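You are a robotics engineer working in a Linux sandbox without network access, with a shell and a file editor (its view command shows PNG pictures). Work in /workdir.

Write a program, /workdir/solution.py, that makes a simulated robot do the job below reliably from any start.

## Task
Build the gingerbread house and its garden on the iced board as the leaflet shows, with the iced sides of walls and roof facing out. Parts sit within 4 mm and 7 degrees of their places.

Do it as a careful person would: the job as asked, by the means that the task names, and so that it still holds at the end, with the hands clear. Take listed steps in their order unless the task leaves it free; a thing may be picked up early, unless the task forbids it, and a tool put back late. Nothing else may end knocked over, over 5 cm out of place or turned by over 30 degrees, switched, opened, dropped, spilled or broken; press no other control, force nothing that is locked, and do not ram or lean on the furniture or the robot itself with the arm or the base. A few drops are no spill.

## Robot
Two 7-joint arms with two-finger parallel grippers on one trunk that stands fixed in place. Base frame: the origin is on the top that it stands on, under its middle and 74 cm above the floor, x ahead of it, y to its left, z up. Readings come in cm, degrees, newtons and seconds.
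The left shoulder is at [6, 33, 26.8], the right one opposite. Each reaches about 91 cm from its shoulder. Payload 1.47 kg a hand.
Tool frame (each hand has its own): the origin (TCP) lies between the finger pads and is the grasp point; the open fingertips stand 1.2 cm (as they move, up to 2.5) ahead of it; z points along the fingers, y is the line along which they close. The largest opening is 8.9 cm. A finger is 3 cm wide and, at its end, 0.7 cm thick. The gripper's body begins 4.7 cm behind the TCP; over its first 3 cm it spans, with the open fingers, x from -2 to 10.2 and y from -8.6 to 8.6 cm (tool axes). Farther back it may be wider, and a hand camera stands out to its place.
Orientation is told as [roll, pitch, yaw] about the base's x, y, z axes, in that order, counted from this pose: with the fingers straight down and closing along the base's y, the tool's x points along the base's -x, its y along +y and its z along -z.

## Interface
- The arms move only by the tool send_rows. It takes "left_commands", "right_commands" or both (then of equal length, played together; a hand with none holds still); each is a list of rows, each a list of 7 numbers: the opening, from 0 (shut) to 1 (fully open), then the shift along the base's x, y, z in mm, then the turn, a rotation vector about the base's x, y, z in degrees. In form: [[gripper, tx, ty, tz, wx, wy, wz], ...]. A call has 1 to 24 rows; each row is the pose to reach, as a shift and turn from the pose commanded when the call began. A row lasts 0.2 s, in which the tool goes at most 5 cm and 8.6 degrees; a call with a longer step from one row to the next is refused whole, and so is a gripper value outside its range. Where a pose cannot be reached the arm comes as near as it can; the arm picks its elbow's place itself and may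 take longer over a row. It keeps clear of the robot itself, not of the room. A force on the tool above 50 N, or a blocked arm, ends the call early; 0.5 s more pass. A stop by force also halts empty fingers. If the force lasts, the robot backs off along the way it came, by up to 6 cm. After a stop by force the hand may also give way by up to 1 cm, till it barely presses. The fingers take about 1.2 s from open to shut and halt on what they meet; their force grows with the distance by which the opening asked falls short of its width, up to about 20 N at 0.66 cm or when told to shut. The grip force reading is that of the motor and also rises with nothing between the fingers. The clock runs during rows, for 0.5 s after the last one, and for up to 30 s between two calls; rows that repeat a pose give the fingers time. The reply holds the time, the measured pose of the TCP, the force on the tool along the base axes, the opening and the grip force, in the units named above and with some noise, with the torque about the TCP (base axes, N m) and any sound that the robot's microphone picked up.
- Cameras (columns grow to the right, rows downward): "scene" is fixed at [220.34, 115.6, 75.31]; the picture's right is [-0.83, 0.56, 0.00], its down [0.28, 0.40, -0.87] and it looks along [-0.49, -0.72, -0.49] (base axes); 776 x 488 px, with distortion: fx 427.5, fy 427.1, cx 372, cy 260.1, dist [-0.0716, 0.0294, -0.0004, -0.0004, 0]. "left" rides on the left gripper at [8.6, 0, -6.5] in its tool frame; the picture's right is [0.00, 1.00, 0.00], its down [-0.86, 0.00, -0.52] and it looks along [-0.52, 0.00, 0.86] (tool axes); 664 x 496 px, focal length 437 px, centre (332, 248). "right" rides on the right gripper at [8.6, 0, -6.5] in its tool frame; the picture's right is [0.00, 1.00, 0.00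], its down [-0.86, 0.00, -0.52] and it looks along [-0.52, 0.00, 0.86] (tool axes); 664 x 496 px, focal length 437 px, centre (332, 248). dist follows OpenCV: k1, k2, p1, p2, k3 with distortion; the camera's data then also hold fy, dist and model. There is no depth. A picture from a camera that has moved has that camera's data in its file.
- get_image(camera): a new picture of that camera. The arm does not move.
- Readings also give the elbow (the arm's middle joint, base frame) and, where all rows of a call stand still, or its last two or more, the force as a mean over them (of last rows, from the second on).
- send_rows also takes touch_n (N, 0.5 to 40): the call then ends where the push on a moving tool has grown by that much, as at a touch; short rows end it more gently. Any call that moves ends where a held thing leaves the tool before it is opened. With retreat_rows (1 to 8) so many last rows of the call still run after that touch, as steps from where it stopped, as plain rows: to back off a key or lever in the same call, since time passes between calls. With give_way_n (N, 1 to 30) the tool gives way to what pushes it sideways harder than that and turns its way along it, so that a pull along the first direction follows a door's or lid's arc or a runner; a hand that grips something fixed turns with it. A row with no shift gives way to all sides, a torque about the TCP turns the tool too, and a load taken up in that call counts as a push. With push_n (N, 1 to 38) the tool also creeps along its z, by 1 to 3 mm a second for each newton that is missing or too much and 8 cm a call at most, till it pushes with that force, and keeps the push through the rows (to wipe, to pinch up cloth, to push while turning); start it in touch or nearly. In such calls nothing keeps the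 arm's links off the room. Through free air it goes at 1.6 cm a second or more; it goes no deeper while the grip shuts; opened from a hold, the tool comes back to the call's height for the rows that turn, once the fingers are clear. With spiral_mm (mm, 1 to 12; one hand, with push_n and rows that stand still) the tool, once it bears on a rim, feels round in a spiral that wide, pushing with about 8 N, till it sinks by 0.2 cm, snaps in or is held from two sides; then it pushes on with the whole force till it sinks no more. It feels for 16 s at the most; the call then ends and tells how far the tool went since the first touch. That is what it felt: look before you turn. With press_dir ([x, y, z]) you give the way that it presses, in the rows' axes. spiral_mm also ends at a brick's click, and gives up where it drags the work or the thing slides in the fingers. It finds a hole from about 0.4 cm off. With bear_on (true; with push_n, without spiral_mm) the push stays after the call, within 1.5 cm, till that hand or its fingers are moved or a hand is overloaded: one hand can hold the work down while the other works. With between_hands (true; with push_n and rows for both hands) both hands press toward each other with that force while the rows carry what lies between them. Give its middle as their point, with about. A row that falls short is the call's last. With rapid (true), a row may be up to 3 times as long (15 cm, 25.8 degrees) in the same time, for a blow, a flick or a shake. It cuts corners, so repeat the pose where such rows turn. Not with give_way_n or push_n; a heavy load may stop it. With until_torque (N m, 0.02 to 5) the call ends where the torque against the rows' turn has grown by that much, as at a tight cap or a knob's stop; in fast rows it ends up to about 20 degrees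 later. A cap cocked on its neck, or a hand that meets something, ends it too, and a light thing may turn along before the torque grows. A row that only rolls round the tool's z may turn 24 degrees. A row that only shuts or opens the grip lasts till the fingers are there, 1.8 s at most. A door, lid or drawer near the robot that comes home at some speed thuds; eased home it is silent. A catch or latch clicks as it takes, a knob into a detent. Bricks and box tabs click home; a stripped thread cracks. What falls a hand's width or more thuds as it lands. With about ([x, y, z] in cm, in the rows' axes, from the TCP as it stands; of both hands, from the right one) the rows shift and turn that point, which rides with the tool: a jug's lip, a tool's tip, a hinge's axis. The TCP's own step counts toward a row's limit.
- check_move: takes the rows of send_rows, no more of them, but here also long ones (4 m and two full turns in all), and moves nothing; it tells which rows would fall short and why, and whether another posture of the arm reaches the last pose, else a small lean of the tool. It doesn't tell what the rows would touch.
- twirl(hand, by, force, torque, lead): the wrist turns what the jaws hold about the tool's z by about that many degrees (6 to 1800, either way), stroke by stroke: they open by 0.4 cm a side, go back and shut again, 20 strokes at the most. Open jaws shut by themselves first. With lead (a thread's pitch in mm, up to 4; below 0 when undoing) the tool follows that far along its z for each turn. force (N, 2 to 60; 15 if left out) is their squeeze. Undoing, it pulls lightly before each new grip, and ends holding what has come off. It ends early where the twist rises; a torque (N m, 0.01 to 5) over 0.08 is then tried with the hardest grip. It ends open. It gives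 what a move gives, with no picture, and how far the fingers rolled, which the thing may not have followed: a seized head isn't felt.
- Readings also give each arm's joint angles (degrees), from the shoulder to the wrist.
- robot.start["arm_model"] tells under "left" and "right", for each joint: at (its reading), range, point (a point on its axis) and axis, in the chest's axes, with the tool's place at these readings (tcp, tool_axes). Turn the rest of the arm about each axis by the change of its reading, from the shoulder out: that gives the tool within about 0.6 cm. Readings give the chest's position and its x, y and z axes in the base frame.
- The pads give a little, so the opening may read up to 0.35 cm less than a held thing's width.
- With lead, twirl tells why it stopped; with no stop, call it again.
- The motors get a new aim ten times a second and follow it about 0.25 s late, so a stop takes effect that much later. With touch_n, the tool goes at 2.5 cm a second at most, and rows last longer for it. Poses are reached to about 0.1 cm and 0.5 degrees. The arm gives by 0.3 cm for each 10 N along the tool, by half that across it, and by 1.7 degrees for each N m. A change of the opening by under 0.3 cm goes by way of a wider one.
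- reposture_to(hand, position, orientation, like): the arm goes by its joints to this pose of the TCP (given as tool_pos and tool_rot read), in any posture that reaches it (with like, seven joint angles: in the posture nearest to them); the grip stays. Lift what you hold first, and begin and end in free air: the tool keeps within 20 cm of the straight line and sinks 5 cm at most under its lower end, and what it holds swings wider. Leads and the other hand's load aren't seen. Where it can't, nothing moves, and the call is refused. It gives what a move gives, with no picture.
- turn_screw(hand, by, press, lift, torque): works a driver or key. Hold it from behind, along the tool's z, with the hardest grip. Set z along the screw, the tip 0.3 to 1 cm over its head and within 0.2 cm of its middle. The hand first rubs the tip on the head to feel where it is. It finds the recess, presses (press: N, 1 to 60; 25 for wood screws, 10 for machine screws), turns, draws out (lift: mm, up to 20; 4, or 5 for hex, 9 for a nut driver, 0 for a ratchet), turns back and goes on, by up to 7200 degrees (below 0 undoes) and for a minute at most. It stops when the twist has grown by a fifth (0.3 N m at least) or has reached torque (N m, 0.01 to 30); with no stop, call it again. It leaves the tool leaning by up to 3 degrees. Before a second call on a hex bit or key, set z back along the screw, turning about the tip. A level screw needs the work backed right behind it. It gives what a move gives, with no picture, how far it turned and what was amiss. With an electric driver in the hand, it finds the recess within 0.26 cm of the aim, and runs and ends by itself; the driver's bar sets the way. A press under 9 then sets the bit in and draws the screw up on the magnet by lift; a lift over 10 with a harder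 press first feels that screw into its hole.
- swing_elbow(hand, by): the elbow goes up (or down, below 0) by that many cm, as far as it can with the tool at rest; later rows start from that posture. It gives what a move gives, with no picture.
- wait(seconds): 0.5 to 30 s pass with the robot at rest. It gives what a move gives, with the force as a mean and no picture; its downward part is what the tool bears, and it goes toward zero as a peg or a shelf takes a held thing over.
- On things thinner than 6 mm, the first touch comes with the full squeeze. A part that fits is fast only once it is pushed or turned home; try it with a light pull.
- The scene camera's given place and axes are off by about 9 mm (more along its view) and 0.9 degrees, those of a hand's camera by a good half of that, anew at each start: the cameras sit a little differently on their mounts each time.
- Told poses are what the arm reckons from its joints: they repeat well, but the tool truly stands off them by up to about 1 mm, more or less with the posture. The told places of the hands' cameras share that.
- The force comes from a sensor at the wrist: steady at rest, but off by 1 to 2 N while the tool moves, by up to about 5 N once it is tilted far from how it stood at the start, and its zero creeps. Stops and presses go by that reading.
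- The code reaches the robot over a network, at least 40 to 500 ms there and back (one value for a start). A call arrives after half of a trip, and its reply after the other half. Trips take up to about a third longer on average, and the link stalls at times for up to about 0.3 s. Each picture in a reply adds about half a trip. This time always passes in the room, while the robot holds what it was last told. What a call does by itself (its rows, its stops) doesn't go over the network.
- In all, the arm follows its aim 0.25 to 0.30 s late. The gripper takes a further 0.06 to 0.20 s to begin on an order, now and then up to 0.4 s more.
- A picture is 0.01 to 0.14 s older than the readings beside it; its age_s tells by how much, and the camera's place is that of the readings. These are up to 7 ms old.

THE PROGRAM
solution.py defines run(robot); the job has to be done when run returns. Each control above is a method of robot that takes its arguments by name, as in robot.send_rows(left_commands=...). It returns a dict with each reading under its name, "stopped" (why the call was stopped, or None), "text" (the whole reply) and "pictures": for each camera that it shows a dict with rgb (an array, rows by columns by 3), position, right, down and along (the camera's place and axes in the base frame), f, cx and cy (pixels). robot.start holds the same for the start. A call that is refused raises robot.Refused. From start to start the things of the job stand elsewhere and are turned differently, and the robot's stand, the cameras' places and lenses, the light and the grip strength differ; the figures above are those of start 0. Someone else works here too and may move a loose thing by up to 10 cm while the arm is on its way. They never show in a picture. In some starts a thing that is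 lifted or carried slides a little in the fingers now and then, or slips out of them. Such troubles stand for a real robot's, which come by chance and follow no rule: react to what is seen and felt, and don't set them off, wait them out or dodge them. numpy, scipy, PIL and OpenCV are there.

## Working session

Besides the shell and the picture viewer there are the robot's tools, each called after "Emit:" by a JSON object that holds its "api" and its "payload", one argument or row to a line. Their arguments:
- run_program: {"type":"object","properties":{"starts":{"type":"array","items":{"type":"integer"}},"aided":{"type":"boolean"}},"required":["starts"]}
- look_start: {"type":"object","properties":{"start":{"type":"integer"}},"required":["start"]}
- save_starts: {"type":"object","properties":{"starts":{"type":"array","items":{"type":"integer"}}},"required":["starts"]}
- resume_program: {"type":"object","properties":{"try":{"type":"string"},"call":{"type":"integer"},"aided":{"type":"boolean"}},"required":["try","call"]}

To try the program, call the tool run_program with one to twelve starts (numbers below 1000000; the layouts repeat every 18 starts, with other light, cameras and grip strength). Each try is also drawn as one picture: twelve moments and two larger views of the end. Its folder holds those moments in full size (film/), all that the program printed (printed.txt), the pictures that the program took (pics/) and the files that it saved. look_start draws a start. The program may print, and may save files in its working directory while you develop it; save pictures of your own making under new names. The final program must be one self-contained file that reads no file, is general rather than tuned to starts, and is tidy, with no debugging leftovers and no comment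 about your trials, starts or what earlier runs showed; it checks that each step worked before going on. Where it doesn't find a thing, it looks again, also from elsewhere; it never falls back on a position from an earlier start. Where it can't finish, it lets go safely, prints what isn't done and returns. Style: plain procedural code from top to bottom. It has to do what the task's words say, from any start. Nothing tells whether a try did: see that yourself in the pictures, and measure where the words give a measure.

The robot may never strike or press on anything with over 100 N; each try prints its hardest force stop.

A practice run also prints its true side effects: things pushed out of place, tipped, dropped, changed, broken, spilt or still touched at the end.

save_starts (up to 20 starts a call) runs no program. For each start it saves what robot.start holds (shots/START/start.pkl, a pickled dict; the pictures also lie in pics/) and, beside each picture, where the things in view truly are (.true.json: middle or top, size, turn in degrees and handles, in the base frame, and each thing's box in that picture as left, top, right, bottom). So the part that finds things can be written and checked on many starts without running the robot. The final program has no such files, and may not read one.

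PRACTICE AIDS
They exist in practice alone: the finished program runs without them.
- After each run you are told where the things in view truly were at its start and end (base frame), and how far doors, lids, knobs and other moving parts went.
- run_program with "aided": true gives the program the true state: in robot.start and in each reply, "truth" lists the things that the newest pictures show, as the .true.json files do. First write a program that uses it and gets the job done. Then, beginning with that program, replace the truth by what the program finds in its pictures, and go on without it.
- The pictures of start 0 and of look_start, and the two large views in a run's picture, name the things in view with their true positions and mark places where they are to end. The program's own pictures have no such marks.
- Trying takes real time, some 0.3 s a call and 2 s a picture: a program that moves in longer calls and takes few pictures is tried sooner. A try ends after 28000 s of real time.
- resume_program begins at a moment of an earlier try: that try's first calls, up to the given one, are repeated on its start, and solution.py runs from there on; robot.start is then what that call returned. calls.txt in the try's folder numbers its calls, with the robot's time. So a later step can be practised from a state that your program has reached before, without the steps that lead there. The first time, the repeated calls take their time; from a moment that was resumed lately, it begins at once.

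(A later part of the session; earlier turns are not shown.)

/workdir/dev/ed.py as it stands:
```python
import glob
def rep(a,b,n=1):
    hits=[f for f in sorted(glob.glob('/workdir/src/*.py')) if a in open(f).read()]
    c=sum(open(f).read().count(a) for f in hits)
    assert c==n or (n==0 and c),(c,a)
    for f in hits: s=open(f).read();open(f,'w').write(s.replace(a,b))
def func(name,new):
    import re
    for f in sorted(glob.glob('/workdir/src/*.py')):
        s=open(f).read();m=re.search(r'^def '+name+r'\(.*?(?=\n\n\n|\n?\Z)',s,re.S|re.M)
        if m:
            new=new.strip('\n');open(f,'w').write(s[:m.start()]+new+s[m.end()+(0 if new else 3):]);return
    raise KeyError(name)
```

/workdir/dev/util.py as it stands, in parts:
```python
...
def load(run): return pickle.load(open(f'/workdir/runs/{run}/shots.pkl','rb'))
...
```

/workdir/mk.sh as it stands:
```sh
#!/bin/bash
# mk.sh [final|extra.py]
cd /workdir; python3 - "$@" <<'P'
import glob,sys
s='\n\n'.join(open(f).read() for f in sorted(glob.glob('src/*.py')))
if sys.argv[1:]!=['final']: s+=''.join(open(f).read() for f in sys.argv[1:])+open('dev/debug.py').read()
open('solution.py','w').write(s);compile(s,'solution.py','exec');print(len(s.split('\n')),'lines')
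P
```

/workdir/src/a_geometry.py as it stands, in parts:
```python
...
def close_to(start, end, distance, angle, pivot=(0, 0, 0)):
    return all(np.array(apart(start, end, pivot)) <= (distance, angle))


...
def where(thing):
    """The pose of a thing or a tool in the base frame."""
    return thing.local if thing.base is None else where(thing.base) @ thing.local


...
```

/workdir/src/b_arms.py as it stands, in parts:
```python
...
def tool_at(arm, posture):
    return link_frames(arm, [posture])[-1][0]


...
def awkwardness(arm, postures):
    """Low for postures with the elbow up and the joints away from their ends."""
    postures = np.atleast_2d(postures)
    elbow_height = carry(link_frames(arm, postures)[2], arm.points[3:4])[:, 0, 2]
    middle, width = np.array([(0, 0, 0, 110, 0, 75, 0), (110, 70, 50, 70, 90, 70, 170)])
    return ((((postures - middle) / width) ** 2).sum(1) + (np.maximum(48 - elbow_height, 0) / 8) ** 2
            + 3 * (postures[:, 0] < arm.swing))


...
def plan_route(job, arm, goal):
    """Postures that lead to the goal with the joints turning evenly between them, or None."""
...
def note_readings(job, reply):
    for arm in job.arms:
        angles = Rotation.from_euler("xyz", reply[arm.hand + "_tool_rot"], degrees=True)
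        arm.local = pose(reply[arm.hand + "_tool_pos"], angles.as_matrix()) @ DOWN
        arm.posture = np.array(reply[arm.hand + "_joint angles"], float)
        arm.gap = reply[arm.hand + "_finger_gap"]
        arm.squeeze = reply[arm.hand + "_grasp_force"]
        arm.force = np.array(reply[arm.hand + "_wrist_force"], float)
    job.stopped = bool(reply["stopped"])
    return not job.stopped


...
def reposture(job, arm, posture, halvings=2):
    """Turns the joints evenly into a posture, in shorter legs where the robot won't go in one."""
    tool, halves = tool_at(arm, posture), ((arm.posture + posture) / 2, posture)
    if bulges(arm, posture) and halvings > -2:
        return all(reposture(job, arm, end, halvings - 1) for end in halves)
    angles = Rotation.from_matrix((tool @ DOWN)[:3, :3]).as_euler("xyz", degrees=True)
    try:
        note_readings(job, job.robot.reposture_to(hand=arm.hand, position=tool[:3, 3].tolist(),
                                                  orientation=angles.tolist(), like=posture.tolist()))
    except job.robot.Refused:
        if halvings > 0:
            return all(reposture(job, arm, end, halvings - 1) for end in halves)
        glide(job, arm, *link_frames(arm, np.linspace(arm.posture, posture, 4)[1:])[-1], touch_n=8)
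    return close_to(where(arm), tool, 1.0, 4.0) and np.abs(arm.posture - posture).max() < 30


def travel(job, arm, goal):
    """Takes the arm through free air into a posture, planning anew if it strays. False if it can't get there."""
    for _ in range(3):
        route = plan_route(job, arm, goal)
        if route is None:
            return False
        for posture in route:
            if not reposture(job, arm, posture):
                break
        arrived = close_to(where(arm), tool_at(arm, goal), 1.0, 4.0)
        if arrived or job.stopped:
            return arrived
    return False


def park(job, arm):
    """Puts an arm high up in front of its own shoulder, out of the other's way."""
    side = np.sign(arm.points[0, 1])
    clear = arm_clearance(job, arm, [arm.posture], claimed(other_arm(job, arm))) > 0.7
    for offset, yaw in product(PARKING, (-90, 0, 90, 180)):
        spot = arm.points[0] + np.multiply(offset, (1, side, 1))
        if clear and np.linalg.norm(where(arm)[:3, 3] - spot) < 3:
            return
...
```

```bash
cd /workdir && python3 - <<'P'
exec(open('dev/ed.py').read())
rep('''            + 3 * (postures[:, 0] < arm.swing))''','''            + (3 + np.maximum(postures[:, 1] - 25, 0) / 4) * (postures[:, 0] < arm.swing))''')
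rep('''    """Low for postures with the elbow up and the joints away from their ends."""''','''    """Low for postures with the elbow up, the joints away from their ends and the upper arm not swung far out."""''')
rep('''    job.stopped = bool(reply["stopped"])
''','''    job.stopped, job.blocked = bool(reply["stopped"]), "blocked" in str(reply["stopped"])
''')
rep('''    return close_to(where(arm), tool, 1.0, 4.0) and np.abs(arm.posture - posture).max() < 30''',
'''    return not job.blocked and close_to(where(arm), tool, 1.0, 4.0) and np.abs(arm.posture - posture).max() < 30''')
func('travel','''
def travel(job, arm, goal):
    """Takes the arm through free air into a posture. False if it can't get there.

    It plans anew if the arm strays, and goes back if the arm meets anything.
    """
    for _ in range(3):
        route = plan_route(job, arm, goal)
        if route is None:
            return False
        for posture in route:
            before = arm.posture
            if not reposture(job, arm, posture):
                break
        if job.blocked:
            reposture(job, arm, before)
            return False
        arrived = close_to(where(arm), tool_at(arm, goal), 1.0, 4.0)
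        if arrived or job.stopped:
            return arrived
    return False
''')
P
./mk.sh && python3 dev/lint.py; export OMP_NUM_THREADS=1
python3 - <<'P'
import pickle,glob
for r in sorted(glob.glob('/workdir/runs/0[34][0679]_*/log.pkl'))[-32:]:
    D=pickle.load(open(r,'rb'))
    sw={a['hand']:a.get('swing') for a in D['end']['arms']}
    L=[l for l in D.get('legs',[]) if l['like'][0]<sw[l['hand']] and l['like'][1]>30]
    print(r.split('/')[-2], int(r.split('start')[1].split('/')[0])%18, sw, len(D.get('legs',[])), len(L), [(l['hand'][0],l['k'],round(l['like'][0]),round(l['like'][1])) for l in L if l['like'][1]>38][:8])
P
```

```text
2187 lines
unused []
long []
036_start72 0 {'left': 20, 'right': -165} 212 6 [('l', 16, -59, 42), ('l', 17, -65, 42)]
036_start75 3 {'left': -165, 'right': 5} 199 0 []
036_start77 5 {'left': -165, 'right': 10} 220 0 []
036_start78 6 {'left': -35, 'right': -165} 335 0 []
036_start80 8 {'left': -165, 'right': 10} 286 0 []
036_start81 9 {'left': -165, 'right': 15} 195 0 []
036_start85 13 {'left': -165, 'right': 25} 189 0 []
036_start88 16 {'left': -5, 'right': -165} 241 0 []
037_start73 1 {'left': -165, 'right': 15} 169 0 []
037_start74 2 {'left': -165, 'right': -10} 335 0 []
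037_start76 4 {'left': 20, 'right': -165} 194 0 []
037_start79 7 {'left': -165, 'right': -5} 208 0 []
037_start82 10 {'left': -165, 'right': -5} 220 0 []
037_start84 12 {'left': -165, 'right': 20} 190 2 [('r', 73, -17, 46), ('r', 79, -22, 38)]
037_start86 14 {'left': -165, 'right': -5} 234 0 []
037_start87 15 {'left': 10, 'right': -165} 199 0 []
039_start101 11 {'left': 5, 'right': -165} 212 0 []
039_start104 14 {'left': -165, 'right': -5} 208 0 []
039_start90 0 {'left': 20, 'right': -165} 210 4 []
039_start92 2 {'left': -165, 'right': -10} 287 0 []
039_start96 6 {'left': -35, 'right': -165} 310 0 []
039_start97 7 {'left': -165, 'right': -5} 219 0 []
039_start98 8 {'left': -165, 'right': 10} 488 0 []
039_start99 9 {'left': -165, 'right': 15} 196 1 [('r', 80, -19, 46)]
040_start102 12 {'left': -165, 'right': 20} 194 2 [('r', 75, -17, 45), ('r', 75, -17, 45)]
040_start103 13 {'left': -165, 'right': 25} 192 1 [('r', 156, -31, 56)]
040_start105 15 {'left': 5, 'right': -165} 186 0 []
040_start106 16 {'left': -5, 'right': -165} 270 1 []
040_start107 17 {'left': -165, 'right': 30} 223 0 []
040_start110 2 {'left': -165, 'right': -10} 277 0 []
040_start116 8 {'left': -165, 'right': 10} 243 0 []
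040_start117 9 {'left': -165, 'right': 15} 164 0 []
```

```bash
cd /workdir && export OMP_NUM_THREADS=1; (timeout 230 python3 dev/smoke.py 040_start103 > /tmp/s1.txt 2>&1 &) ; timeout 230 python3 dev/smoke.py 039_start90 > /tmp/s2.txt 2>&1; sleep 3; tail -n 3 /tmp/s1.txt /tmp/s2.txt; grep -c "FILL.*True" /tmp/sm/040_start103/log.txt /tmp/sm/039_start90/log.txt; grep -h "NO VIEW\|FAILED" /tmp/sm/040_start103/log.txt /tmp/sm/039_start90/log.txt
```

```text
==> /tmp/s1.txt <==

==> /tmp/s2.txt <==
The house and its garden are built.
[767 0s/128 p170] END
/tmp/sm/039_start90/log.txt:18
grep: /tmp/sm/040_start103/log.txt: No such file or directory
grep: /tmp/sm/040_start103/log.txt: No such file or directory
```

```bash
cd /workdir && cat src/a_geometry.py
```

```text
"""Builds the gingerbread house and its garden on the iced board.

Lengths are in cm and angles in degrees; a pose is a 4 x 4 matrix. In its own frame a part
stands upright on the origin, with x along its width and its iced side toward -y. The board
and the racks have x along their length and their front toward -y.
"""
from functools import lru_cache
from itertools import product
from types import SimpleNamespace

import cv2
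import numpy as np
from scipy.spatial import ConvexHull, cKDTree
from scipy.spatial.transform import Rotation


# ---------------------------------------------------------------- poses

X, Y, Z = np.eye(3)


def unit(v):
    v = np.asarray(v, float)
    return v / np.maximum(np.linalg.norm(v, axis=-1, keepdims=True), 1e-12)


def pose(place=(0, 0, 0), axes=np.eye(3)):
    result = np.zeros(np.shape(axes)[:-2] + (4, 4))
    result[..., :3, :3], result[..., :3, 3], result[..., 3, 3] = axes, place, 1
    return result


def shift(x=0.0, y=0.0, z=0.0):
    return pose((x, y, z))


def at_height(frame, height):
    return shift(z=height - frame[2, 3]) @ frame


def spin(axis, degrees):
    """Rotation matrices about one or many unit axes by one or many angles."""
    cross = np.cross(np.eye(3), np.asarray(axis, float)[..., None, :])
    angle = np.radians(degrees)[..., None, None]
    return np.eye(3) + np.sin(angle) * cross + (1 - np.cos(angle)) * (cross @ cross)


def turn(axis, degrees):
    return pose(axes=spin(axis, degrees))


def inverse(frame):
    return pose(-frame[:3, :3].T @ frame[:3, 3], frame[:3, :3].T)


def carry(frames, points):
    """The points of a frame (or of each of many frames) in the outer frame."""
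    return np.asarray(points) @ np.swapaxes(frames[..., :3, :3], -1, -2) + frames[..., None, :3, 3]


def point_of(frame, point):
    return frame[:3, :3] @ np.asarray(point, float) + frame[:3, 3]


def nudged(frame, change, pivot=(0, 0, 0)):
    """The pose shifted by change[:3] and turned by change[3:] about its own point pivot."""
    axes = Rotation.from_rotvec(np.radians(change[..., 3:])).as_matrix() @ frame[:3, :3]
    return pose(point_of(frame, pivot) + change[..., :3] - axes @ np.asarray(pivot, float), axes)


def difference(start, end, pivot=(0, 0, 0)):
    """The change with which nudged() leads from start to end."""
    turning = Rotation.from_matrix(end[:3, :3] @ start[:3, :3].T).as_rotvec(degrees=True)
    return np.r_[point_of(end, pivot) - point_of(start, pivot), turning]


def apart(start, end, pivot=(0, 0, 0)):
    """The distance and the angle between two poses."""
    change = difference(start, end, pivot)
    return np.linalg.norm(change[:3]), np.linalg.norm(change[3:])


def close_to(start, end, distance, angle, pivot=(0, 0, 0)):
    return all(np.array(apart(start, end, pivot)) <= (distance, angle))


def angle_about(axis, start, end):
    """The angle about the axis that turns start toward end."""
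    sine = (np.cross(start, end) * axis).sum(-1)
    cosine = (start * end).sum(-1) - (start * axis).sum(-1) * (end * axis).sum(-1)
    return np.degrees(np.arctan2(sine, cosine))


# ---------------------------------------------------------------- the kit

COMPASS = unit([way for way in product((-1, 0, 1), repeat=3) if any(way)])


def box(xs, ys, zs):
    return np.array(list(product(xs, ys, zs)), float)


def plate(thickness, *outlines):
    """Convex pieces of a flat part, from their outlines in x and z."""
    return [np.array([(x, y, z) for x, z in outline for y in (-thickness / 2, thickness / 2)])
            for outline in outlines]


def mirrored(outline):
    return [(-x, z) for x, z in outline]


def whole(half):
    return half + mirrored(half)


def pair(outline):
    return outline, mirrored(outline)


def ring(radius, z=0.0, count=20):
    angles = np.arange(count) * 2 * np.pi / count
    return np.c_[radius * np.cos(angles), radius * np.sin(angles), np.full(count, z)]


def skin(corners, spacing):
    """Points that cover the surface of a convex piece."""
    points = [corners]
    for a, b, c in corners[ConvexHull(corners).simplices]:
        n = int(1.5 * max(np.linalg.norm([a - b, b - c, c - a], axis=1)) / spacing) + 1
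        i, j = np.triu_indices(n + 1)
        points.append(a + np.outer(i / n, b - a) + np.outer(1 - j / n, c - a))
    points = np.vstack(points)
    return np.vstack([corners, points[np.unique(np.round(points / spacing), axis=0, return_index=True)[1]]])


def facets(pieces, count=500):
    """Points spread evenly over the outside of the pieces, each with its normal and its colour."""
    triangles, normals, colours = [], [], []
    for piece in pieces:
        hull = ConvexHull(piece.corners)
        triangles += list(piece.corners[hull.simplices])
        normals += list(hull.equations[:, :3])
        colours += [piece.colour] * len(hull.simplices)
    a, b, c = np.swapaxes(triangles, 0, 1)
    areas = np.cumsum(np.linalg.norm(np.cross(b - a, c - a), axis=1))
    steps = np.arange(count) + 0.5
    k = np.searchsorted(areas, steps / count * areas[-1])
    u, v = np.sqrt(steps * 0.7549 % 1)[:, None], (steps * 0.5698 % 1)[:, None]
    points, normals = a[k] + u * (b[k] - a[k] + v * (c[k] - b[k])), np.array(normals)[k]
    outside = np.all([depth_in(piece, points + 0.03 * normals) < 0 for piece in pieces], axis=0)
    return SimpleNamespace(points=points[outside], normals=normals[outside], colours=np.array(colours)[k][outside])


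def depth_in(piece, points):
    """How deep the points lie in a convex piece; below zero outside."""
    return -(points @ piece.bounds[:, :3].T + piece.bounds[:, 3]).max(1)


def shape(**coloured_pieces):
    """A rigid shape made of convex pieces, listed by their colours."""
    pieces = []
    for colour, corner_sets in coloured_pieces.items():
        for corners in corner_sets:
            planes = np.unique(np.round(ConvexHull(corners).equations, 4), axis=0)
            bounds = np.r_[planes, np.c_[COMPASS, -(corners @ COMPASS.T).max(0)]]
            pieces.append(SimpleNamespace(colour=colour, corners=corners, planes=planes, bounds=bounds))
    corners = np.vstack([piece.corners for piece in pieces])
    low, high = corners.min(0), corners.max(0)
    spacing = max(0.35, (high - low).max() / 28)
    return SimpleNamespace(pieces=pieces, corners=corners, low=low, high=high, middle=(low + high) / 2,
                           skin=np.vstack([skin(piece.corners, spacing) for piece in pieces]), facets=facets(pieces))


def gable(*lower_outlines):
    return plate(0.7, *lower_outlines, whole([(6.2, 5.5), (5.94, 6.22), (0, 11.2)]),
                 *pair([(5.94, 6.22), (6.25, 5.3), (7.05, 6.3), (6.45, 6.83)]))


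def cane_pieces():
    radius, bend, height = 0.48, 1.03, 6.6
    rings = [carry(shift(bend, 0, height) @ turn(Y, angle) @ shift(-bend), ring(radius, count=12))
             for angle in np.linspace(0, 192, 9)]
    shaft = np.vstack([ring(radius - 0.12), ring(radius, 0.15), ring(radius, height)])
    return [shaft] + [np.vstack(ends) for ends in zip(rings, rings[1:])]


DECKS = ("board", "house rack", "garden rack")
DECK = 1.8          # height of the board and of the racks
SLOT_FLOOR = 0.6    # height of the bottom of their slots
PITCH = 40.0        # slope of the roof
LEAFLET_SHEET = shift(z=0.5) @ turn(X, -30)

SHAPES = {
    "trunk": shape(dark=[box((-13, 4.3), (-5, 5), (0, 10)), box((-4, 2), (-2.5, 2.5), (10, 100)),
                         box((-60, -15), (-150, 150), (0, 150))]),   # with the unseen room behind it
    "room": shape(dark=[box((-150, 150), (42, 100), (0, 150))]),     # the unseen room behind the leaflet
    "clutter": shape(dark=[box((-60, -17), (-15, 15), (0, 16))]),   # whatever stands beyond the house rack
    "board": shape(white=[box((-13, 13), (-10, 10), (0, DECK))]),
    "house rack": shape(wood=[box((-14, 14), (-11.5, 11.5), (0, DECK))]),
    "garden rack": shape(wood=[box((-13.5, 13.5), (-11.5, 11.5), (0, DECK))]),
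    "leaflet": shape(white=[carry(LEAFLET_SHEET, box((-21.5, 21.5), (-0.5, 1), (-0.5, 30.5))),
                            np.r_[box((-18, 18), (2, 21), (0,)), box((-18, 18), (12,), (20,))]]),
    "back gable": shape(brown=gable(whole([(5, 0), (5, 4.75)]), whole([(5, 4.75), (6.25, 5.3), (6.2, 5.5)]))),
    "front gable": shape(brown=gable(*pair([(1.3, 0), (5, 0), (5, 4.75), (1.3, 4.75)]),
                                     *pair([(1.3, 4.75), (5, 4.75), (6.25, 5.3), (6.2, 5.5), (0.8, 5.5)]))),
    "wall": shape(brown=plate(0.7, whole([(3.4, 0), (3.4, 6.4)]))),
    "roof": shape(brown=plate(0.7, whole([(5.5, 0), (5.5, 7.6)]))),
    "door": shape(red=plate(0.7, whole([(1.3, 0), (1.3, 4.4), (0.75, 5.2)]))),
    "chimney": shape(brown=plate(2.4, *pair([(0, 1.13), (1.35, 0), (1.8, 0), (1.8, 3.6), (0, 3.6)])),
                     white=plate(2.6, whole([(1.9, 3.6), (1.9, 4.0), (1.8, 4.1)]))),
    "tree foot": shape(green=plate(0.6, whole([(1.2, 0), (1.2, 1.3)]), whole([(2.33, 1.3), (1.45, 3.15)]),
                                   whole([(1.82, 3.15), (1.58, 3.65)]),
                                   *pair([(0.35, 3.65), (1.58, 3.65), (1.07, 4.7), (0.35, 4.7)]),
                                   *pair([(0.35, 4.7), (1.33, 4.7), (0.7, 6.0), (0.38, 6.0)]))),
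    "tree tip": shape(green=plate(0.6, *pair([(0.35, 0), (2.35, 0), (1.45, 1.9), (0.35, 1.9)]),
                                  *pair([(0.35, 1.9), (1.82, 1.9), (1.58, 2.4), (0.35, 2.4)]),
                                  whole([(1.58, 2.4), (1.07, 3.42)]), whole([(1.35, 3.42), (0.03, 6.25)]))),
    "cane": shape(candy=cane_pieces()),
}
GUMDROP = np.vstack([ring(0.8), ring(0.9, 0.12), ring(0.9, 2.1), ring(0.75, 2.6), ring(0.42, 2.9)])
SHAPES["purple gumdrop"], SHAPES["orange gumdrop"] = shape(purple=[GUMDROP]), shape(orange=[GUMDROP])

# The board's slots (x, y, length along x, length along y) and round holes (x, y, diameter).
SLOTS = [(0, 7.75, 10.1, 0.8), (0, -0.55, 10.1, 0.8), (-4.65, 3.6, 0.8, 6.9), (4.65, 3.6, 0.8, 6.9),
         (1.8, -2.7, 0.8, 2.7), (-9.5, -4.4, 2.5, 0.7), (9.5, -4.4, 2.5, 0.7)]
HOLES = [(-10.2, 5.6, 1.03), (10.2, 5.6, 1.03)] + [(x, -7.7, 1.9) for x in (-5.4, -1.8, 1.8, 5.4)]
CUTS = shape(brown=[box((x - w / 2, x + w / 2), (y - d / 2, y + d / 2), (DECK - 0.02, DECK))
                    for x, y, w, d in SLOTS + [(*hole, hole[2]) for hole in HOLES]])

# What each rack is cut to hold, and where.
PACKED = {
    "house rack": [("back gable", -7, 9, SLOT_FLOOR), ("front gable", -7, 1.5, SLOT_FLOOR),
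                   ("wall", -7, -6.5, SLOT_FLOOR), ("wall", 7, -6.5, SLOT_FLOOR),
                   ("roof", 7, 1.5, SLOT_FLOOR), ("roof", 7, 9, SLOT_FLOOR)],
    "garden rack": [("door", 3.5, 2, SLOT_FLOOR),
                    ("tree foot", -9.5, 2.5, SLOT_FLOOR), ("tree foot", -3, 2.5, SLOT_FLOOR),
                    ("tree tip", -9.5, 8.5, SLOT_FLOOR), ("tree tip", -3, 8.5, SLOT_FLOOR),
                    ("purple gumdrop", -9, -6.5, DECK), ("orange gumdrop", -3, -6.5, DECK),
                    ("purple gumdrop", 3, -6.5, DECK), ("orange gumdrop", 9, -6.5, DECK)],
}
CANE_HOLES = {"garden rack": [(9.5, 8.5, 1.03), (4, 8.5, 1.03)], "board": HOLES[:2]}
FREE_SPOTS = [("garden rack", (9.5, 1, DECK)), ("house rack", (0, -2.5, DECK)), ("garden rack", (-4, 0, DECK))]


def add_thing(job, kind, local, base=None):
    thing = SimpleNamespace(kind=kind, shape=SHAPES[kind], base=base, local=local, place=None, lost=False,
                            failed_holds=[])
    job.things.append(thing)
    return thing


def where(thing):
    """The pose of a thing or a tool in the base frame."""
    return thing.local if thing.base is None else where(thing.base) @ thing.local


def middle_of(thing):
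    return point_of(where(thing), thing.shape.middle)


def note_pose(thing, frame, base):
    """Records where a thing is, and what it moves along with."""
    thing.base, thing.local = base, frame if base is None else inverse(where(base)) @ frame


def in_hand(part):
    return hasattr(part.base, "hand")


def things_on(job, base):
    return [thing for thing in job.things if thing.base is base]


def things_but(job, *left_out):
    return [thing for thing in job.things if all(thing is not other for other in left_out)]
```

```bash
cd /workdir && sleep 20; cat /tmp/s1.txt; pgrep -af smoke; grep -c "FILL.*True" /tmp/sm/040_start103/log.txt; grep -h "NO VIEW\|FAILED" /tmp/sm/040_start103/log.txt
```

```text
The house and its garden are built.
[732 0s/143 p159] END
18
```

```bash
cd /workdir && grep -n -i "trial\|earlier run\|start [0-9]\|debug\|TODO\|open(\|pickle\|truth\|print(" src/*.py
```

```text
src/g_job.py:155:    print("Not done: " + ", ".join(left) if left else "The house and its garden are built.")
```

```bash
cd /workdir && cp -r src keep/src_041 && ./mk.sh final && python3 dev/lint.py && cp solution.py keep/final_041.py && tail -n 18 solution.py; df -h /workdir | tail -1
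```

```text
2084 lines
unused ['run']
long []
        glide(job, arm, at_height(where(arm), 2.5), step=0.3, touch_n=2)
        set_gap(job, arm, arm.held_width + 0.9)
        glide(job, arm, backed_off(where(arm), 7), step=0.5)


def run(robot):
    job = SimpleNamespace(robot=robot, arms=[load_arm(robot.start, hand) for hand in ("left", "right")],
                          things=[], large={})
    note_readings(job, robot.start)
    job.trunk = add_thing(job, "trunk", np.eye(4))
    steps = leaflet_steps()
    build(job, steps)
    for part in filter(in_hand, job.things):
        set_down(job, part)
    for arm in job.arms:
        park(job, arm)
    left = [spot.name for spot in steps if not filled(job, spot)]
    print("Not done: " + ", ".join(left) if left else "The house and its garden are built.")
/dev/vda        252G   14G   68G  17% /
```

Emit:
{"api": "run_program", "payload": {
  "starts": [124,121,118,119,127,130]
}}

```text
start 124: the program ran to its end; ended at 1792 s after 966 calls; force stops 0; side effects: none; picture: runs/041_start124/film.png
truly, at the start (base frame, cm): iced board middle [47.5, -4.4, 0.9], turned 12.0 degrees; gable with doorway middle [45.2, -40.7, 6.2], turned 80.0 degrees; gable with window middle [37.8, -39.4, 6.2], turned 80.0 degrees; red door cookie middle [45.0, 29.5, 3.2], turned 90.0 degrees; chimney cookie middle [33.7, 21.2, 2.1], turned -102.0 degrees; side wall cookie middle [53.0, -42.2, 3.8], turned 80.0 degrees; roof cookie middle [47.7, -27.0, 4.4], turned 80.0 degrees; tree cookie with a foot middle [44.5, 16.5, 3.6], turned 90.0 degrees; tree cookie with a tip middle [38.5, 16.5, 3.8], turned 90.0 degrees; candy cane middle [32.9, 50.0, 0.5], turned 128.0 degrees; side wall cookie middle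 [55.6, -28.4, 3.8], turned 80.0 degrees; roof cookie middle [40.3, -25.6, 4.4], turned 80.0 degrees; tree cookie with a foot middle [44.5, 23.0, 3.6], turned 90.0 degrees; tree cookie with a tip middle [38.5, 23.0, 3.8], turned 90.0 degrees; candy cane middle [50.6, 47.0, 0.5], turned 19.0 degrees; gumdrop middle [53.5, 23.0, 3.3], turned 90.0 degrees
truly, at the end (base frame, cm): iced board middle [47.5, -4.4, 0.9], turned 12.0 degrees; gable with doorway middle [47.6, -5.0, 6.2], turned 12.0 degrees; gable with window middle [45.9, 3.1, 6.2], turned -168.0 degrees; red door cookie middle [49.9, -6.7, 3.2], turned -77.0 degrees; chimney cookie middle [46.7, -1.0, 13.6], turned 12.0 degrees; roof cookie middle [43.5, -1.7, 9.5], turned -78.0 degrees; tree cookie with a foot middle [39.2, -10.8, 3.6], turned 12.0 degrees; tree cookie with a tip middle [39.2, -10.9, 5.0], turned -78.0 degrees; candy cane middle [57.5, 3.4, 4.6], turned 12.0 degrees; side wall cookie middle [51.3, 0.0, 3.8], turned 102.0 degrees; roof cookie middle [50.0, -0.1, 9.5], turned 102.0 degrees; tree cookie with a foot middle [57.7, -6.8, 3.6], turned 12.0 degrees; tree cookie with a tip middle [57.7, -6.8, 5.0], turned -78.0 degrees; candy cane middle [35.2, -1.5, 4.6], turned -167.0 degrees; gumdrop middle [43.9, -13.2, 2.1], turned 13.0 degrees; gumdrop middle [47.5, -12.4, 2.1], turned 18.0 degrees
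The house and its garden are built.

start 121: the program ran to its end; ended at 1646 s after 960 calls; force stops 0; side effects: none; picture: runs/041_start121/film.png
truly, at the start (base frame, cm): iced board middle [46.3, -4.9, 0.9], turned 6.0 degrees; gable with doorway middle [41.3, -41.0, 6.2], turned 77.0 degrees; gable with window middle [34.0, -39.3, 6.2], turned 77.0 degrees; red door cookie middle [43.4, 31.1, 3.2], turned 89.0 degrees; chimney cookie middle [62.5, 17.8, 2.1], turned -100.0 degrees; side wall cookie middle [49.0, -42.9, 3.8], turned 77.0 degrees; roof cookie middle [44.5, -27.4, 4.4], turned 77.0 degrees; tree cookie with a foot middle [42.7, 18.1, 3.6], turned 89.0 degrees; tree cookie with a tip middle [36.7, 18.2, 3.8], turned 89.0 degrees; candy cane middle [31.5, 24.0, 0.5], turned 173.0 degrees; side wall cookie middle [52.3, -29.3, 3.8], turned 77.0 degrees; roof cookie middle [37.2, -25.7, 4.4], turned 77.0 degrees; tree cookie with a foot middle [42.8, 24.6, 3.6], turned 89.0 degrees; tree cookie with a tip middle [36.8, 24.7, 3.8], turned 89.0 degrees; candy cane middle [62.3, 28.3, 0.5], turned 1.0 degrees; gumdrop middle [51.8, 24.5, 3.3], turned 89.0 degrees
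truly, at the end (base frame, cm): iced board middle [46.3, -4.9, 0.9], turned 6.0 degrees; gable with doorway middle [46.3, -5.6, 6.2], turned 6.0 degrees; gable with window middle [45.5, 2.7, 6.2], turned -174.0 degrees; red door cookie middle [48.4, -7.6, 3.2], turned -84.0 degrees; chimney cookie middle [45.9, -1.5, 13.6], turned 5.0 degrees; roof cookie middle [42.6, -1.8, 9.5], turned -85.0 degrees; tree cookie with a foot middle [37.2, -10.3, 3.6], turned -174.0 degrees; tree cookie with a tip middle [37.2, -10.3, 5.0], turned -85.0 degrees; candy cane middle [57.0, 1.6, 4.6], turned 5.0 degrees; side wall cookie middle [50.6, -1.0, 3.8], turned 96.0 degrees; roof cookie middle [49.2, -1.2, 9.5], turned 95.0 degrees; tree cookie with a foot middle [56.1, -8.5, 3.6], turned -175.0 degrees; tree cookie with a tip middle [56.2, -8.5, 5.0], turned 95.0 degrees; candy cane middle [34.5, -0.6, 4.7], turned -174.0 degrees; gumdrop middle [41.7, -13.3, 2.1], turned 5.0 degrees; gumdrop middle [45.2, -12.9, 2.1], turned -84.0 degrees
The house and its garden are built.

start 118: the program ran to its end; ended at 1380 s after 896 calls; force stops 0; side effects: none; picture: runs/041_start118/film.png
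truly, at the start (base frame, cm): iced board middle [41.7, -3.0, 0.9], turned 92.0 degrees; gable with doorway middle [41.3, -41.5, 6.2], turned 88.0 degrees; gable with window middle [33.8, -41.2, 6.2], turned 88.0 degrees; red door cookie middle [44.2, 36.9, 3.2], turned 76.0 degrees; chimney cookie middle [31.7, 42.3, 1.9], turned -54.0 degrees; side wall cookie middle [49.3, -41.9, 3.8], turned 88.0 degrees; roof cookie middle [41.9, -27.5, 4.4], turned 88.0 degrees; tree cookie with a foot middle [40.6, 24.5, 3.6], turned 76.0 degrees; tree cookie with a tip middle [34.7, 25.9, 3.8], turned 76.0 degrees; candy cane middle [59.9, 8.2, 0.5], turned -73.0 degrees; side wall cookie middle [49.9, -27.9, 3.8], turned 88.0 degrees; roof cookie middle [34.4, -27.2, 4.4], turned 88.0 degrees; tree cookie with a foot middle [42.2, 30.8, 3.6], turned 76.0 degrees; tree cookie with a tip middle [36.3, 32.2, 3.8], turned 76.0 degrees; candy cane middle [30.5, 34.4, 0.5], turned -41.0 degrees; gumdrop middle [50.9, 28.6, 3.3], turned 76.0 degrees
truly, at the end (base frame, cm): iced board middle [41.7, -3.0, 0.9], turned 92.0 degrees; gable with doorway middle [42.1, -3.0, 6.2], turned 92.0 degrees; gable with window middle [34.1, -3.4, 6.2], turned -88.0 degrees; red door cookie middle [44.5, -1.2, 3.2], turned 2.0 degrees; chimney cookie middle [38.2, -3.2, 13.6], turned -88.0 degrees; side wall cookie middle [38.4, -7.8, 3.8], turned 2.0 degrees; roof cookie middle [38.5, -6.5, 9.5], turned 2.0 degrees; tree cookie with a foot middle [46.6, -12.3, 3.6], turned 92.0 degrees; tree cookie with a tip middle [46.6, -12.3, 5.0], turned 2.0 degrees; candy cane middle [36.6, -14.7, 4.6], turned -88.0 degrees; side wall cookie middle [38.0, 1.4, 3.8], turned -178.0 degrees; roof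 cookie middle [38.2, 0.1, 9.5], turned -178.0 degrees; tree cookie with a foot middle [45.8, 6.7, 3.6], turned 92.0 degrees; tree cookie with a tip middle [45.8, 6.7, 5.0], turned 2.0 degrees; candy cane middle [35.8, 8.1, 4.6], turned 93.0 degrees; gumdrop middle [49.7, -8.1, 2.1], turned 92.0 degrees
The house and its garden are built.

start 119: the program ran to its end; ended at 1371 s after 854 calls; force stops 0; side effects: none; picture: runs/041_start119/film.png
truly, at the start (base frame, cm): iced board middle [48.7, 2.0, 0.9], turned -3.0 degrees; gable with doorway middle [41.8, -34.0, 6.2], turned 70.0 degrees; gable with window middle [34.7, -31.5, 6.2], turned 70.0 degrees; red door cookie middle [45.0, 34.5, 3.2], turned 90.0 degrees; chimney cookie middle [55.0, 47.2, 2.1], turned 72.0 degrees; side wall cookie middle [49.3, -36.8, 3.8], turned 70.0 degrees; roof cookie middle [46.6, -20.9, 4.4], turned 70.0 degrees; tree cookie with a foot middle [44.5, 21.5, 3.6], turned 90.0 degrees; tree cookie with a tip middle [38.5, 21.5, 3.8], turned 90.0 degrees; candy cane middle [58.6, 40.9, 2.3], turned -68.0 degrees; side wall cookie middle [54.1, -23.7, 3.8], turned 70.0 degrees; roof cookie middle [39.6, -18.3, 4.4], turned 70.0 degrees; tree cookie with a foot middle [44.5, 28.0, 3.6], turned 90.0 degrees; tree cookie with a tip middle [38.5, 28.0, 3.8], turned 90.0 degrees; candy cane middle [33.5, 40.5, 0.5], turned 15.0 degrees; gumdrop middle [53.5, 28.0, 3.3], turned 90.0 degrees
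truly, at the end (base frame, cm): iced board middle [48.7, 2.0, 0.9], turned -3.0 degrees; gable with doorway middle [48.7, 1.3, 6.2], turned -3.0 degrees; gable with window middle [49.1, 9.7, 6.2], turned 177.0 degrees; red door cookie middle [50.3, -0.9, 3.2], turned -93.0 degrees; chimney cookie middle [48.9, 5.5, 13.6], turned 177.0 degrees; side wall cookie middle [44.3, 5.7, 3.8], turned -94.0 degrees; roof cookie middle [45.6, 5.7, 9.5], turned -93.0 degrees; tree cookie with a foot middle [39.0, -2.0, 3.6], turned 177.0 degrees; tree cookie with a tip middle [39.0, -2.1, 5.0], turned -93.0 degrees; candy cane middle [37.7, 8.1, 4.6], turned 177.0 degrees; side wall cookie middle [53.6, 5.2, 3.8], turned 87.0 degrees; roof cookie middle [52.2, 5.3, 9.5], turned 87.0 degrees; tree cookie with a foot middle [58.0, -3.0, 3.6], turned 176.0 degrees; tree cookie with a tip middle [58.0, -3.0, 5.0], turned 87.0 degrees; candy cane middle [60.4, 6.8, 4.6], turned -4.0 degrees; gumdrop middle [42.9, -5.5, 2.1], turned 177.0 degrees
The house and its garden are built.

start 127: the program ran to its end; ended at 1770 s after 920 calls; force stops 0; side effects: none; picture: runs/041_start127/film.png
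truly, at the start (base frame, cm): iced board middle [43.0, 2.0, 0.9], turned 90.0 degrees; gable with doorway middle [42.0, -34.9, 6.2], turned 85.0 degrees; gable with window middle [34.5, -34.2, 6.2], turned 85.0 degrees; red door cookie middle [45.0, 34.5, 3.2], turned 90.0 degrees; chimney cookie middle [44.9, 47.7, 2.1], turned 137.0 degrees; side wall cookie middle [49.9, -35.6, 3.8], turned 85.0 degrees; roof cookie middle [43.3, -20.9, 4.4], turned 85.0 degrees; tree cookie with a foot middle [44.5, 21.5, 3.6], turned 90.0 degrees; tree cookie with a tip middle [38.5, 21.5, 3.8], turned 90.0 degrees; candy cane middle [30.1, 43.3, 0.5], turned -156.0 degrees; side wall cookie middle [51.3, -21.7, 3.8], turned 85.0 degrees; roof cookie middle [35.8, -20.2, 4.4], turned 85.0 degrees; tree cookie with a foot middle [44.5, 28.0, 3.6], turned 90.0 degrees; tree cookie with a tip middle [38.5, 28.0, 3.8], turned 90.0 degrees; candy cane middle [48.8, 54.8, 0.5], turned -89.0 degrees; gumdrop middle [53.5, 28.0, 3.3], turned 90.0 degrees
truly, at the end (base frame, cm): iced board middle [43.0, 2.0, 0.9], turned 90.0 degrees; gable with doorway middle [43.7, 2.0, 6.2], turned 90.0 degrees; gable with window middle [35.4, 2.0, 6.2], turned -90.0 degrees; red door cookie middle [45.8, 3.8, 3.2], turned 0.0 degrees; chimney cookie middle [39.5, 2.0, 13.6], turned -90.0 degrees; side wall cookie middle [39.5, -2.7, 3.8], turned 0.0 degrees; roof cookie middle [39.6, -1.3, 9.5], turned 0.0 degrees; tree cookie with a foot middle [47.5, -7.5, 3.6], turned 90.0 degrees; tree cookie with a tip middle [47.6, -7.4, 5.0], turned 0.0 degrees; candy cane middle [37.5, -9.4, 4.6], turned -90.0 degrees; side wall cookie middle [39.5, 6.6, 3.8], turned -180.0 degrees; roof cookie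 middle [39.6, 5.3, 9.5], turned 180.0 degrees; tree cookie with a foot middle [47.5, 11.5, 3.6], turned 90.0 degrees; tree cookie with a tip middle [47.5, 11.6, 5.0], turned 0.0 degrees; candy cane middle [37.6, 13.4, 4.6], turned 89.0 degrees; gumdrop middle [50.8, -3.4, 2.1], turned 90.0 degrees
The house and its garden are built.

start 130: the program ran to its end; ended at 1764 s after 925 calls; force stops 0; side effects: none; picture: runs/041_start130/film.png
truly, at the start (base frame, cm): iced board middle [45.7, -6.3, 0.9], turned 91.0 degrees; gable with doorway middle [44.7, -42.4, 6.2], turned 91.0 degrees; gable with window middle [37.2, -42.5, 6.2], turned 91.0 degrees; red door cookie middle [45.0, 29.5, 3.2], turned 90.0 degrees; chimney cookie middle [61.5, 20.8, 2.1], turned -110.0 degrees; side wall cookie middle [52.7, -42.2, 3.8], turned 91.0 degrees; roof cookie middle [44.4, -28.4, 4.4], turned 91.0 degrees; tree cookie with a foot middle [44.5, 16.5, 3.6], turned 90.0 degrees; tree cookie with a tip middle [38.5, 16.5, 3.8], turned 90.0 degrees; candy cane middle [27.6, 46.4, 0.5], turned 27.0 degrees; side wall cookie middle [52.4, -28.2, 3.8], turned 91.0 degrees; roof cookie middle [36.9, -28.5, 4.4], turned 91.0 degrees; tree cookie with a foot middle [44.5, 23.0, 3.6], turned 90.0 degrees; tree cookie with a tip middle [38.5, 23.0, 3.8], turned 90.0 degrees; candy cane middle [31.6, 23.1, 0.5], turned 166.0 degrees; gumdrop middle [53.5, 23.0, 3.3], turned 90.0 degrees
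truly, at the end (base frame, cm): iced board middle [45.7, -6.3, 0.9], turned 91.0 degrees; gable with doorway middle [46.4, -6.3, 6.2], turned 91.0 degrees; red door cookie middle [48.5, -4.5, 3.2], turned 1.0 degrees; chimney cookie middle [42.3, -6.4, 13.6], turned -89.0 degrees; roof cookie middle [42.3, -9.7, 9.5], turned 1.0 degrees; tree cookie with a foot middle [50.3, -15.8, 3.6], turned 91.0 degrees; tree cookie with a tip middle [50.3, -15.8, 5.0], turned 1.0 degrees; candy cane middle [40.3, -17.8, 4.6], turned -90.0 degrees; side wall cookie middle [42.2, -1.7, 3.8], turned -179.0 degrees; roof cookie middle [42.3, -3.1, 9.5], turned -179.0 degrees; tree cookie with a foot middle [50.0, 3.2, 3.6], turned 91.0 degrees; tree cookie with a tip middle [50.0, 3.2, 5.0], turned 1.0 degrees; candy cane middle [40.0, 5.0, 4.6], turned 91.0 degrees; gumdrop middle [53.6, -11.6, 2.1], turned 31.0 degrees; gumdrop middle [53.6, -8.0, 2.1], turned 92.0 degrees; gumdrop middle [53.5, -4.4, 2.1], turned 32.0 degrees
The house and its garden are built.
```

```bash
cd /workdir; cat dev/meas.py | head -30; python3 dev/meas.py <<'E'
124: 47.5 -4.4 12 | F 47.6 -5.0 6.2 12,B 45.9 3.1 6.2 -168,D 49.9 -6.7 3.2 -77,C 46.7 -1.0 13.6 12,R 43.5 -1.7 9.5 -78,f 39.2 -10.8 3.6 12,t 39.2 -10.9 5.0 -78,c 57.5 3.4 4.6 12,W 51.3 0.0 3.8 102,R 50.0 -0.1 9.5 102,f 57.7 -6.8 3.6 12,t 57.7 -6.8 5.0 -78,c 35.2 -1.5 4.6 -167,g 43.9 -13.2 2.1 13,g 47.5 -12.4 2.1 18
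121: 46.3 -4.9 5.6 | F 46.3 -5.6 6.2 6,B 45.5 2.7 6.2 -174,D 48.4 -7.6 3.2 -84,C 45.9 -1.5 13.6 5,R 42.6 -1.8 9.5 -85,f 37.2 -10.3 3.6 -174,t 37.2 -10.3 5.0 -85,c 57.0 1.6 4.6 5,W 50.6 -1.0 3.8 96,R 49.2 -1.2 9.5 95,f 56.1 -8.5 3.6 -175,t 56.2 -8.5 5.0 95,c 34.5 -0.6 4.7 -174,g 41.7 -13.3 2.1 5,g 45.2 -12.9 2.1 -84
118: 41.7 -3.0 92.3 | F 42.1 -3.0 6.2 92,B 34.1 -3.4 6.2 -88,D 44.5 -1.2 3.2 2,C 38.2 -3.2 13.6 -88,W 38.4 -7.8 3.8 2,R 38.5 -6.5 9.5 2,f 46.6 -12.3 3.6 92,t 46.6 -12.3 5.0 2,c 36.6 -14.7 4.6 -88,W 38.0 1.4 3.8 -178,R 38.2 0.1 9.5 -178,f 45.8 6.7 3.6 92,t 45.8 6.7 5.0 2,c 35.8 8.1 4.6 93,g 49.7 -8.1 2.1 92
119: 48.7 2.0 -3 | F 48.7 1.3 6.2 -3,B 49.1 9.7 6.2 177,D 50.3 -0.9 3.2 -93,C 48.9 5.5 13.6 177,W 44.3 5.7 3.8 -94,R 45.6 5.7 9.5 -93,f 39.0 -2.0 3.6 177,t 39.0 -2.1 5.0 -93,c 37.7 8.1 4.6 177,W 53.6 5.2 3.8 87,R 52.2 5.3 9.5 87,f 58.0 -3.0 3.6 176,t 58.0 -3.0 5.0 87,c 60.4 6.8 4.6 -4,g 42.9 -5.5 2.1 177
127: 43.0 2.0 90 | F 43.7 2.0 6.2 90,B 35.4 2.0 6.2 -90,D 45.8 3.8 3.2 0,C 39.5 2.0 13.6 -90,W 39.5 -2.7 3.8 0,R 39.6 -1.3 9.5 0,f 47.5 -7.5 3.6 90,t 47.6 -7.4 5.0 0,c 37.5 -9.4 4.6 -90,W 39.5 6.6 3.8 -180,R 39.6 5.3 9.5 180,f 47.5 11.5 3.6 90,t 47.5 11.6 5.0 0,c 37.6 13.4 4.6 89,g 50.8 -3.4 2.1 90
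130: 45.7 -6.3 91 | F 46.4 -6.3 6.2 91,D 48.5 -4.5 3.2 1,C 42.3 -6.4 13.6 -89,R 42.3 -9.7 9.5 1,f 50.3 -15.8 3.6 91,t 50.3 -15.8 5.0 1,c 40.3 -17.8 4.6 -90,W 42.2 -1.7 3.8 -179,R 42.3 -3.1 9.5 -179,f 50.0 3.2 3.6 91,t 50.0 3.2 5.0 1,c 40.0 5.0 4.6 91,g 53.6 -11.6 2.1 31,g 53.6 -8.0 2.1 92,g 53.5 -4.4 2.1 32
E
cat dev/ends.py; python3 dev/ends.py 041; ls runs/041_start124; head -5 runs/041_start124/calls.txt; grep -il "leant\|blocked\|thud" runs/041_*/*.txt
```

```text
# meas.py: reads "start: bx by yaw | kind x y z yaw, ..." and tells how far each part is from its place
import sys,numpy as np
N={'F':[(0,-.55,6.2,0)],'B':[(0,7.75,6.2,180)],'D':[(1.8,-2.7,3.2,90),(1.8,-2.7,3.2,-90)],'C':[(0,3.6,13.6,0),(0,3.6,13.6,180)],
'W':[(-4.65,3.6,3.8,-90),(4.65,3.6,3.8,90)],'R':[(-3.3,3.6,9.5,-90),(3.3,3.6,9.5,90)],
'f':[(s*9.5,-4.4,3.6,a) for s in(-1,1) for a in(0,180)],'t':[(s*9.5,-4.4,5,a) for s in(-1,1) for a in(90,-90)],
'c':[(-11.23,5.6,4.65,180),(11.23,5.6,4.65,0)],'g':[(x,-7.7,2.1,None) for x in(-5.4,-1.8,1.8,5.4)]}
for l in sys.stdin:
    if not l.strip(): continue
    name,rest=l.split(':');b,parts=rest.split('|');bx,by,a=map(float,b.split());c,s=np.cos(np.radians(a)),np.sin(np.radians(a));out=[]
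    for p in parts.split(','):
        k,*v=p.split();x,y,z,w=map(float,v);x-=bx;y-=by;q=np.array([c*x+s*y,-s*x+c*y,z])
        e=[(np.linalg.norm(q-n[:3]),0 if n[3] is None else abs((w-a-n[3]+180)%360-180),q-n[:3]) for n in N[k]]
        d,t,v=min(e,key=lambda e:e[0]+e[1]/10);out.append((d,t,k,v))
    bias=np.median([o[3] for o in out if o[2] in 'DWfg'],axis=0)
    out.sort(key=lambda o:-o[0])
    print(name,len(out),'parts; worst mm (less slot bias):',[(k,round(10*d,1),round(10*np.linalg.norm(v-bias),1)) for d,t,k,v in out[:3]].__repr__().replace('np.float64',''),'worst deg',max(o[1] for o in out),'bias',bias.round(2))
124 15 parts; worst mm (less slot bias): [('c', (2.9), (2.7)), ('t', (2.3), (1.3)), ('c', (1.9), (1.4))] worst deg 1.0 bias [ 0.05 -0.11  0.  ]
121 15 parts; worst mm (less slot bias): [('g', (2.1), (0.8)), ('R', (2.1), (0.6)), ('c', (2.0), (0.8))] worst deg 0.6000000000000227 bias [-0.04 -0.15  0.  ]
118 15 parts; worst mm (less slot bias): [('R', (2.7), (1.7)), ('c', (2.6), (2.5)), ('R', (2.4), (1.4))] worst deg 0.6999999999999886 bias [-0.02 -0.1   0.  ]
119 15 parts; worst mm (less slot bias): [('c', (2.9), (1.9)), ('t', (2.0), (0.9)), ('W', (1.7), (0.6))] worst deg 1.0 bias [ 0.04 -0.11  0.  ]
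127 15 parts; worst mm (less slot bias): [('c', (2.7), (2.0)), ('t', (2.2), (1.4)), ('c', (2.0), (1.8))] worst deg 1.0 bias [ 0.  -0.1  0. ]
130 15 parts; worst mm (less slot bias): [('R', (2.6), (1.3)), ('C', (2.0), (0.7)), ('c', (2.0), (2.1))] worst deg 1.0 bias [-0.04 -0.13  0.  ]
# ends.py PREFIX : the last two pictures of each run
import sys,glob,cv2,numpy as np
T=[]
for r in sorted(glob.glob(f'runs/{sys.argv[1]}*')):
    P=sorted(glob.glob(r+'/pics/*.png')+glob.glob(r+'/pics/*.jpg'),key=lambda f:int(f.split('/')[-1].split('_')[0]))
    for f in P[-2:]:
        im=cv2.imread(f)[48:448,112:552].copy();cv2.putText(im,r[9:]+' '+f.split('/')[-1],(5,20),0,.6,(0,0,255),2);T.append(im)
T+=[T[0]*0]*(-len(T)%4)
cv2.imwrite('v/m.png',np.vstack([np.hstack(T[k:k+4]) for k in range(0,len(T),4)]))
calls.txt
film
film.png
pics
printed.txt
solution.py
1 1.1 s send_rows
2 6.7 s reposture_to
3 7.1 s get_image
4 9.1 s send_rows
5 9.5 s get_image
```

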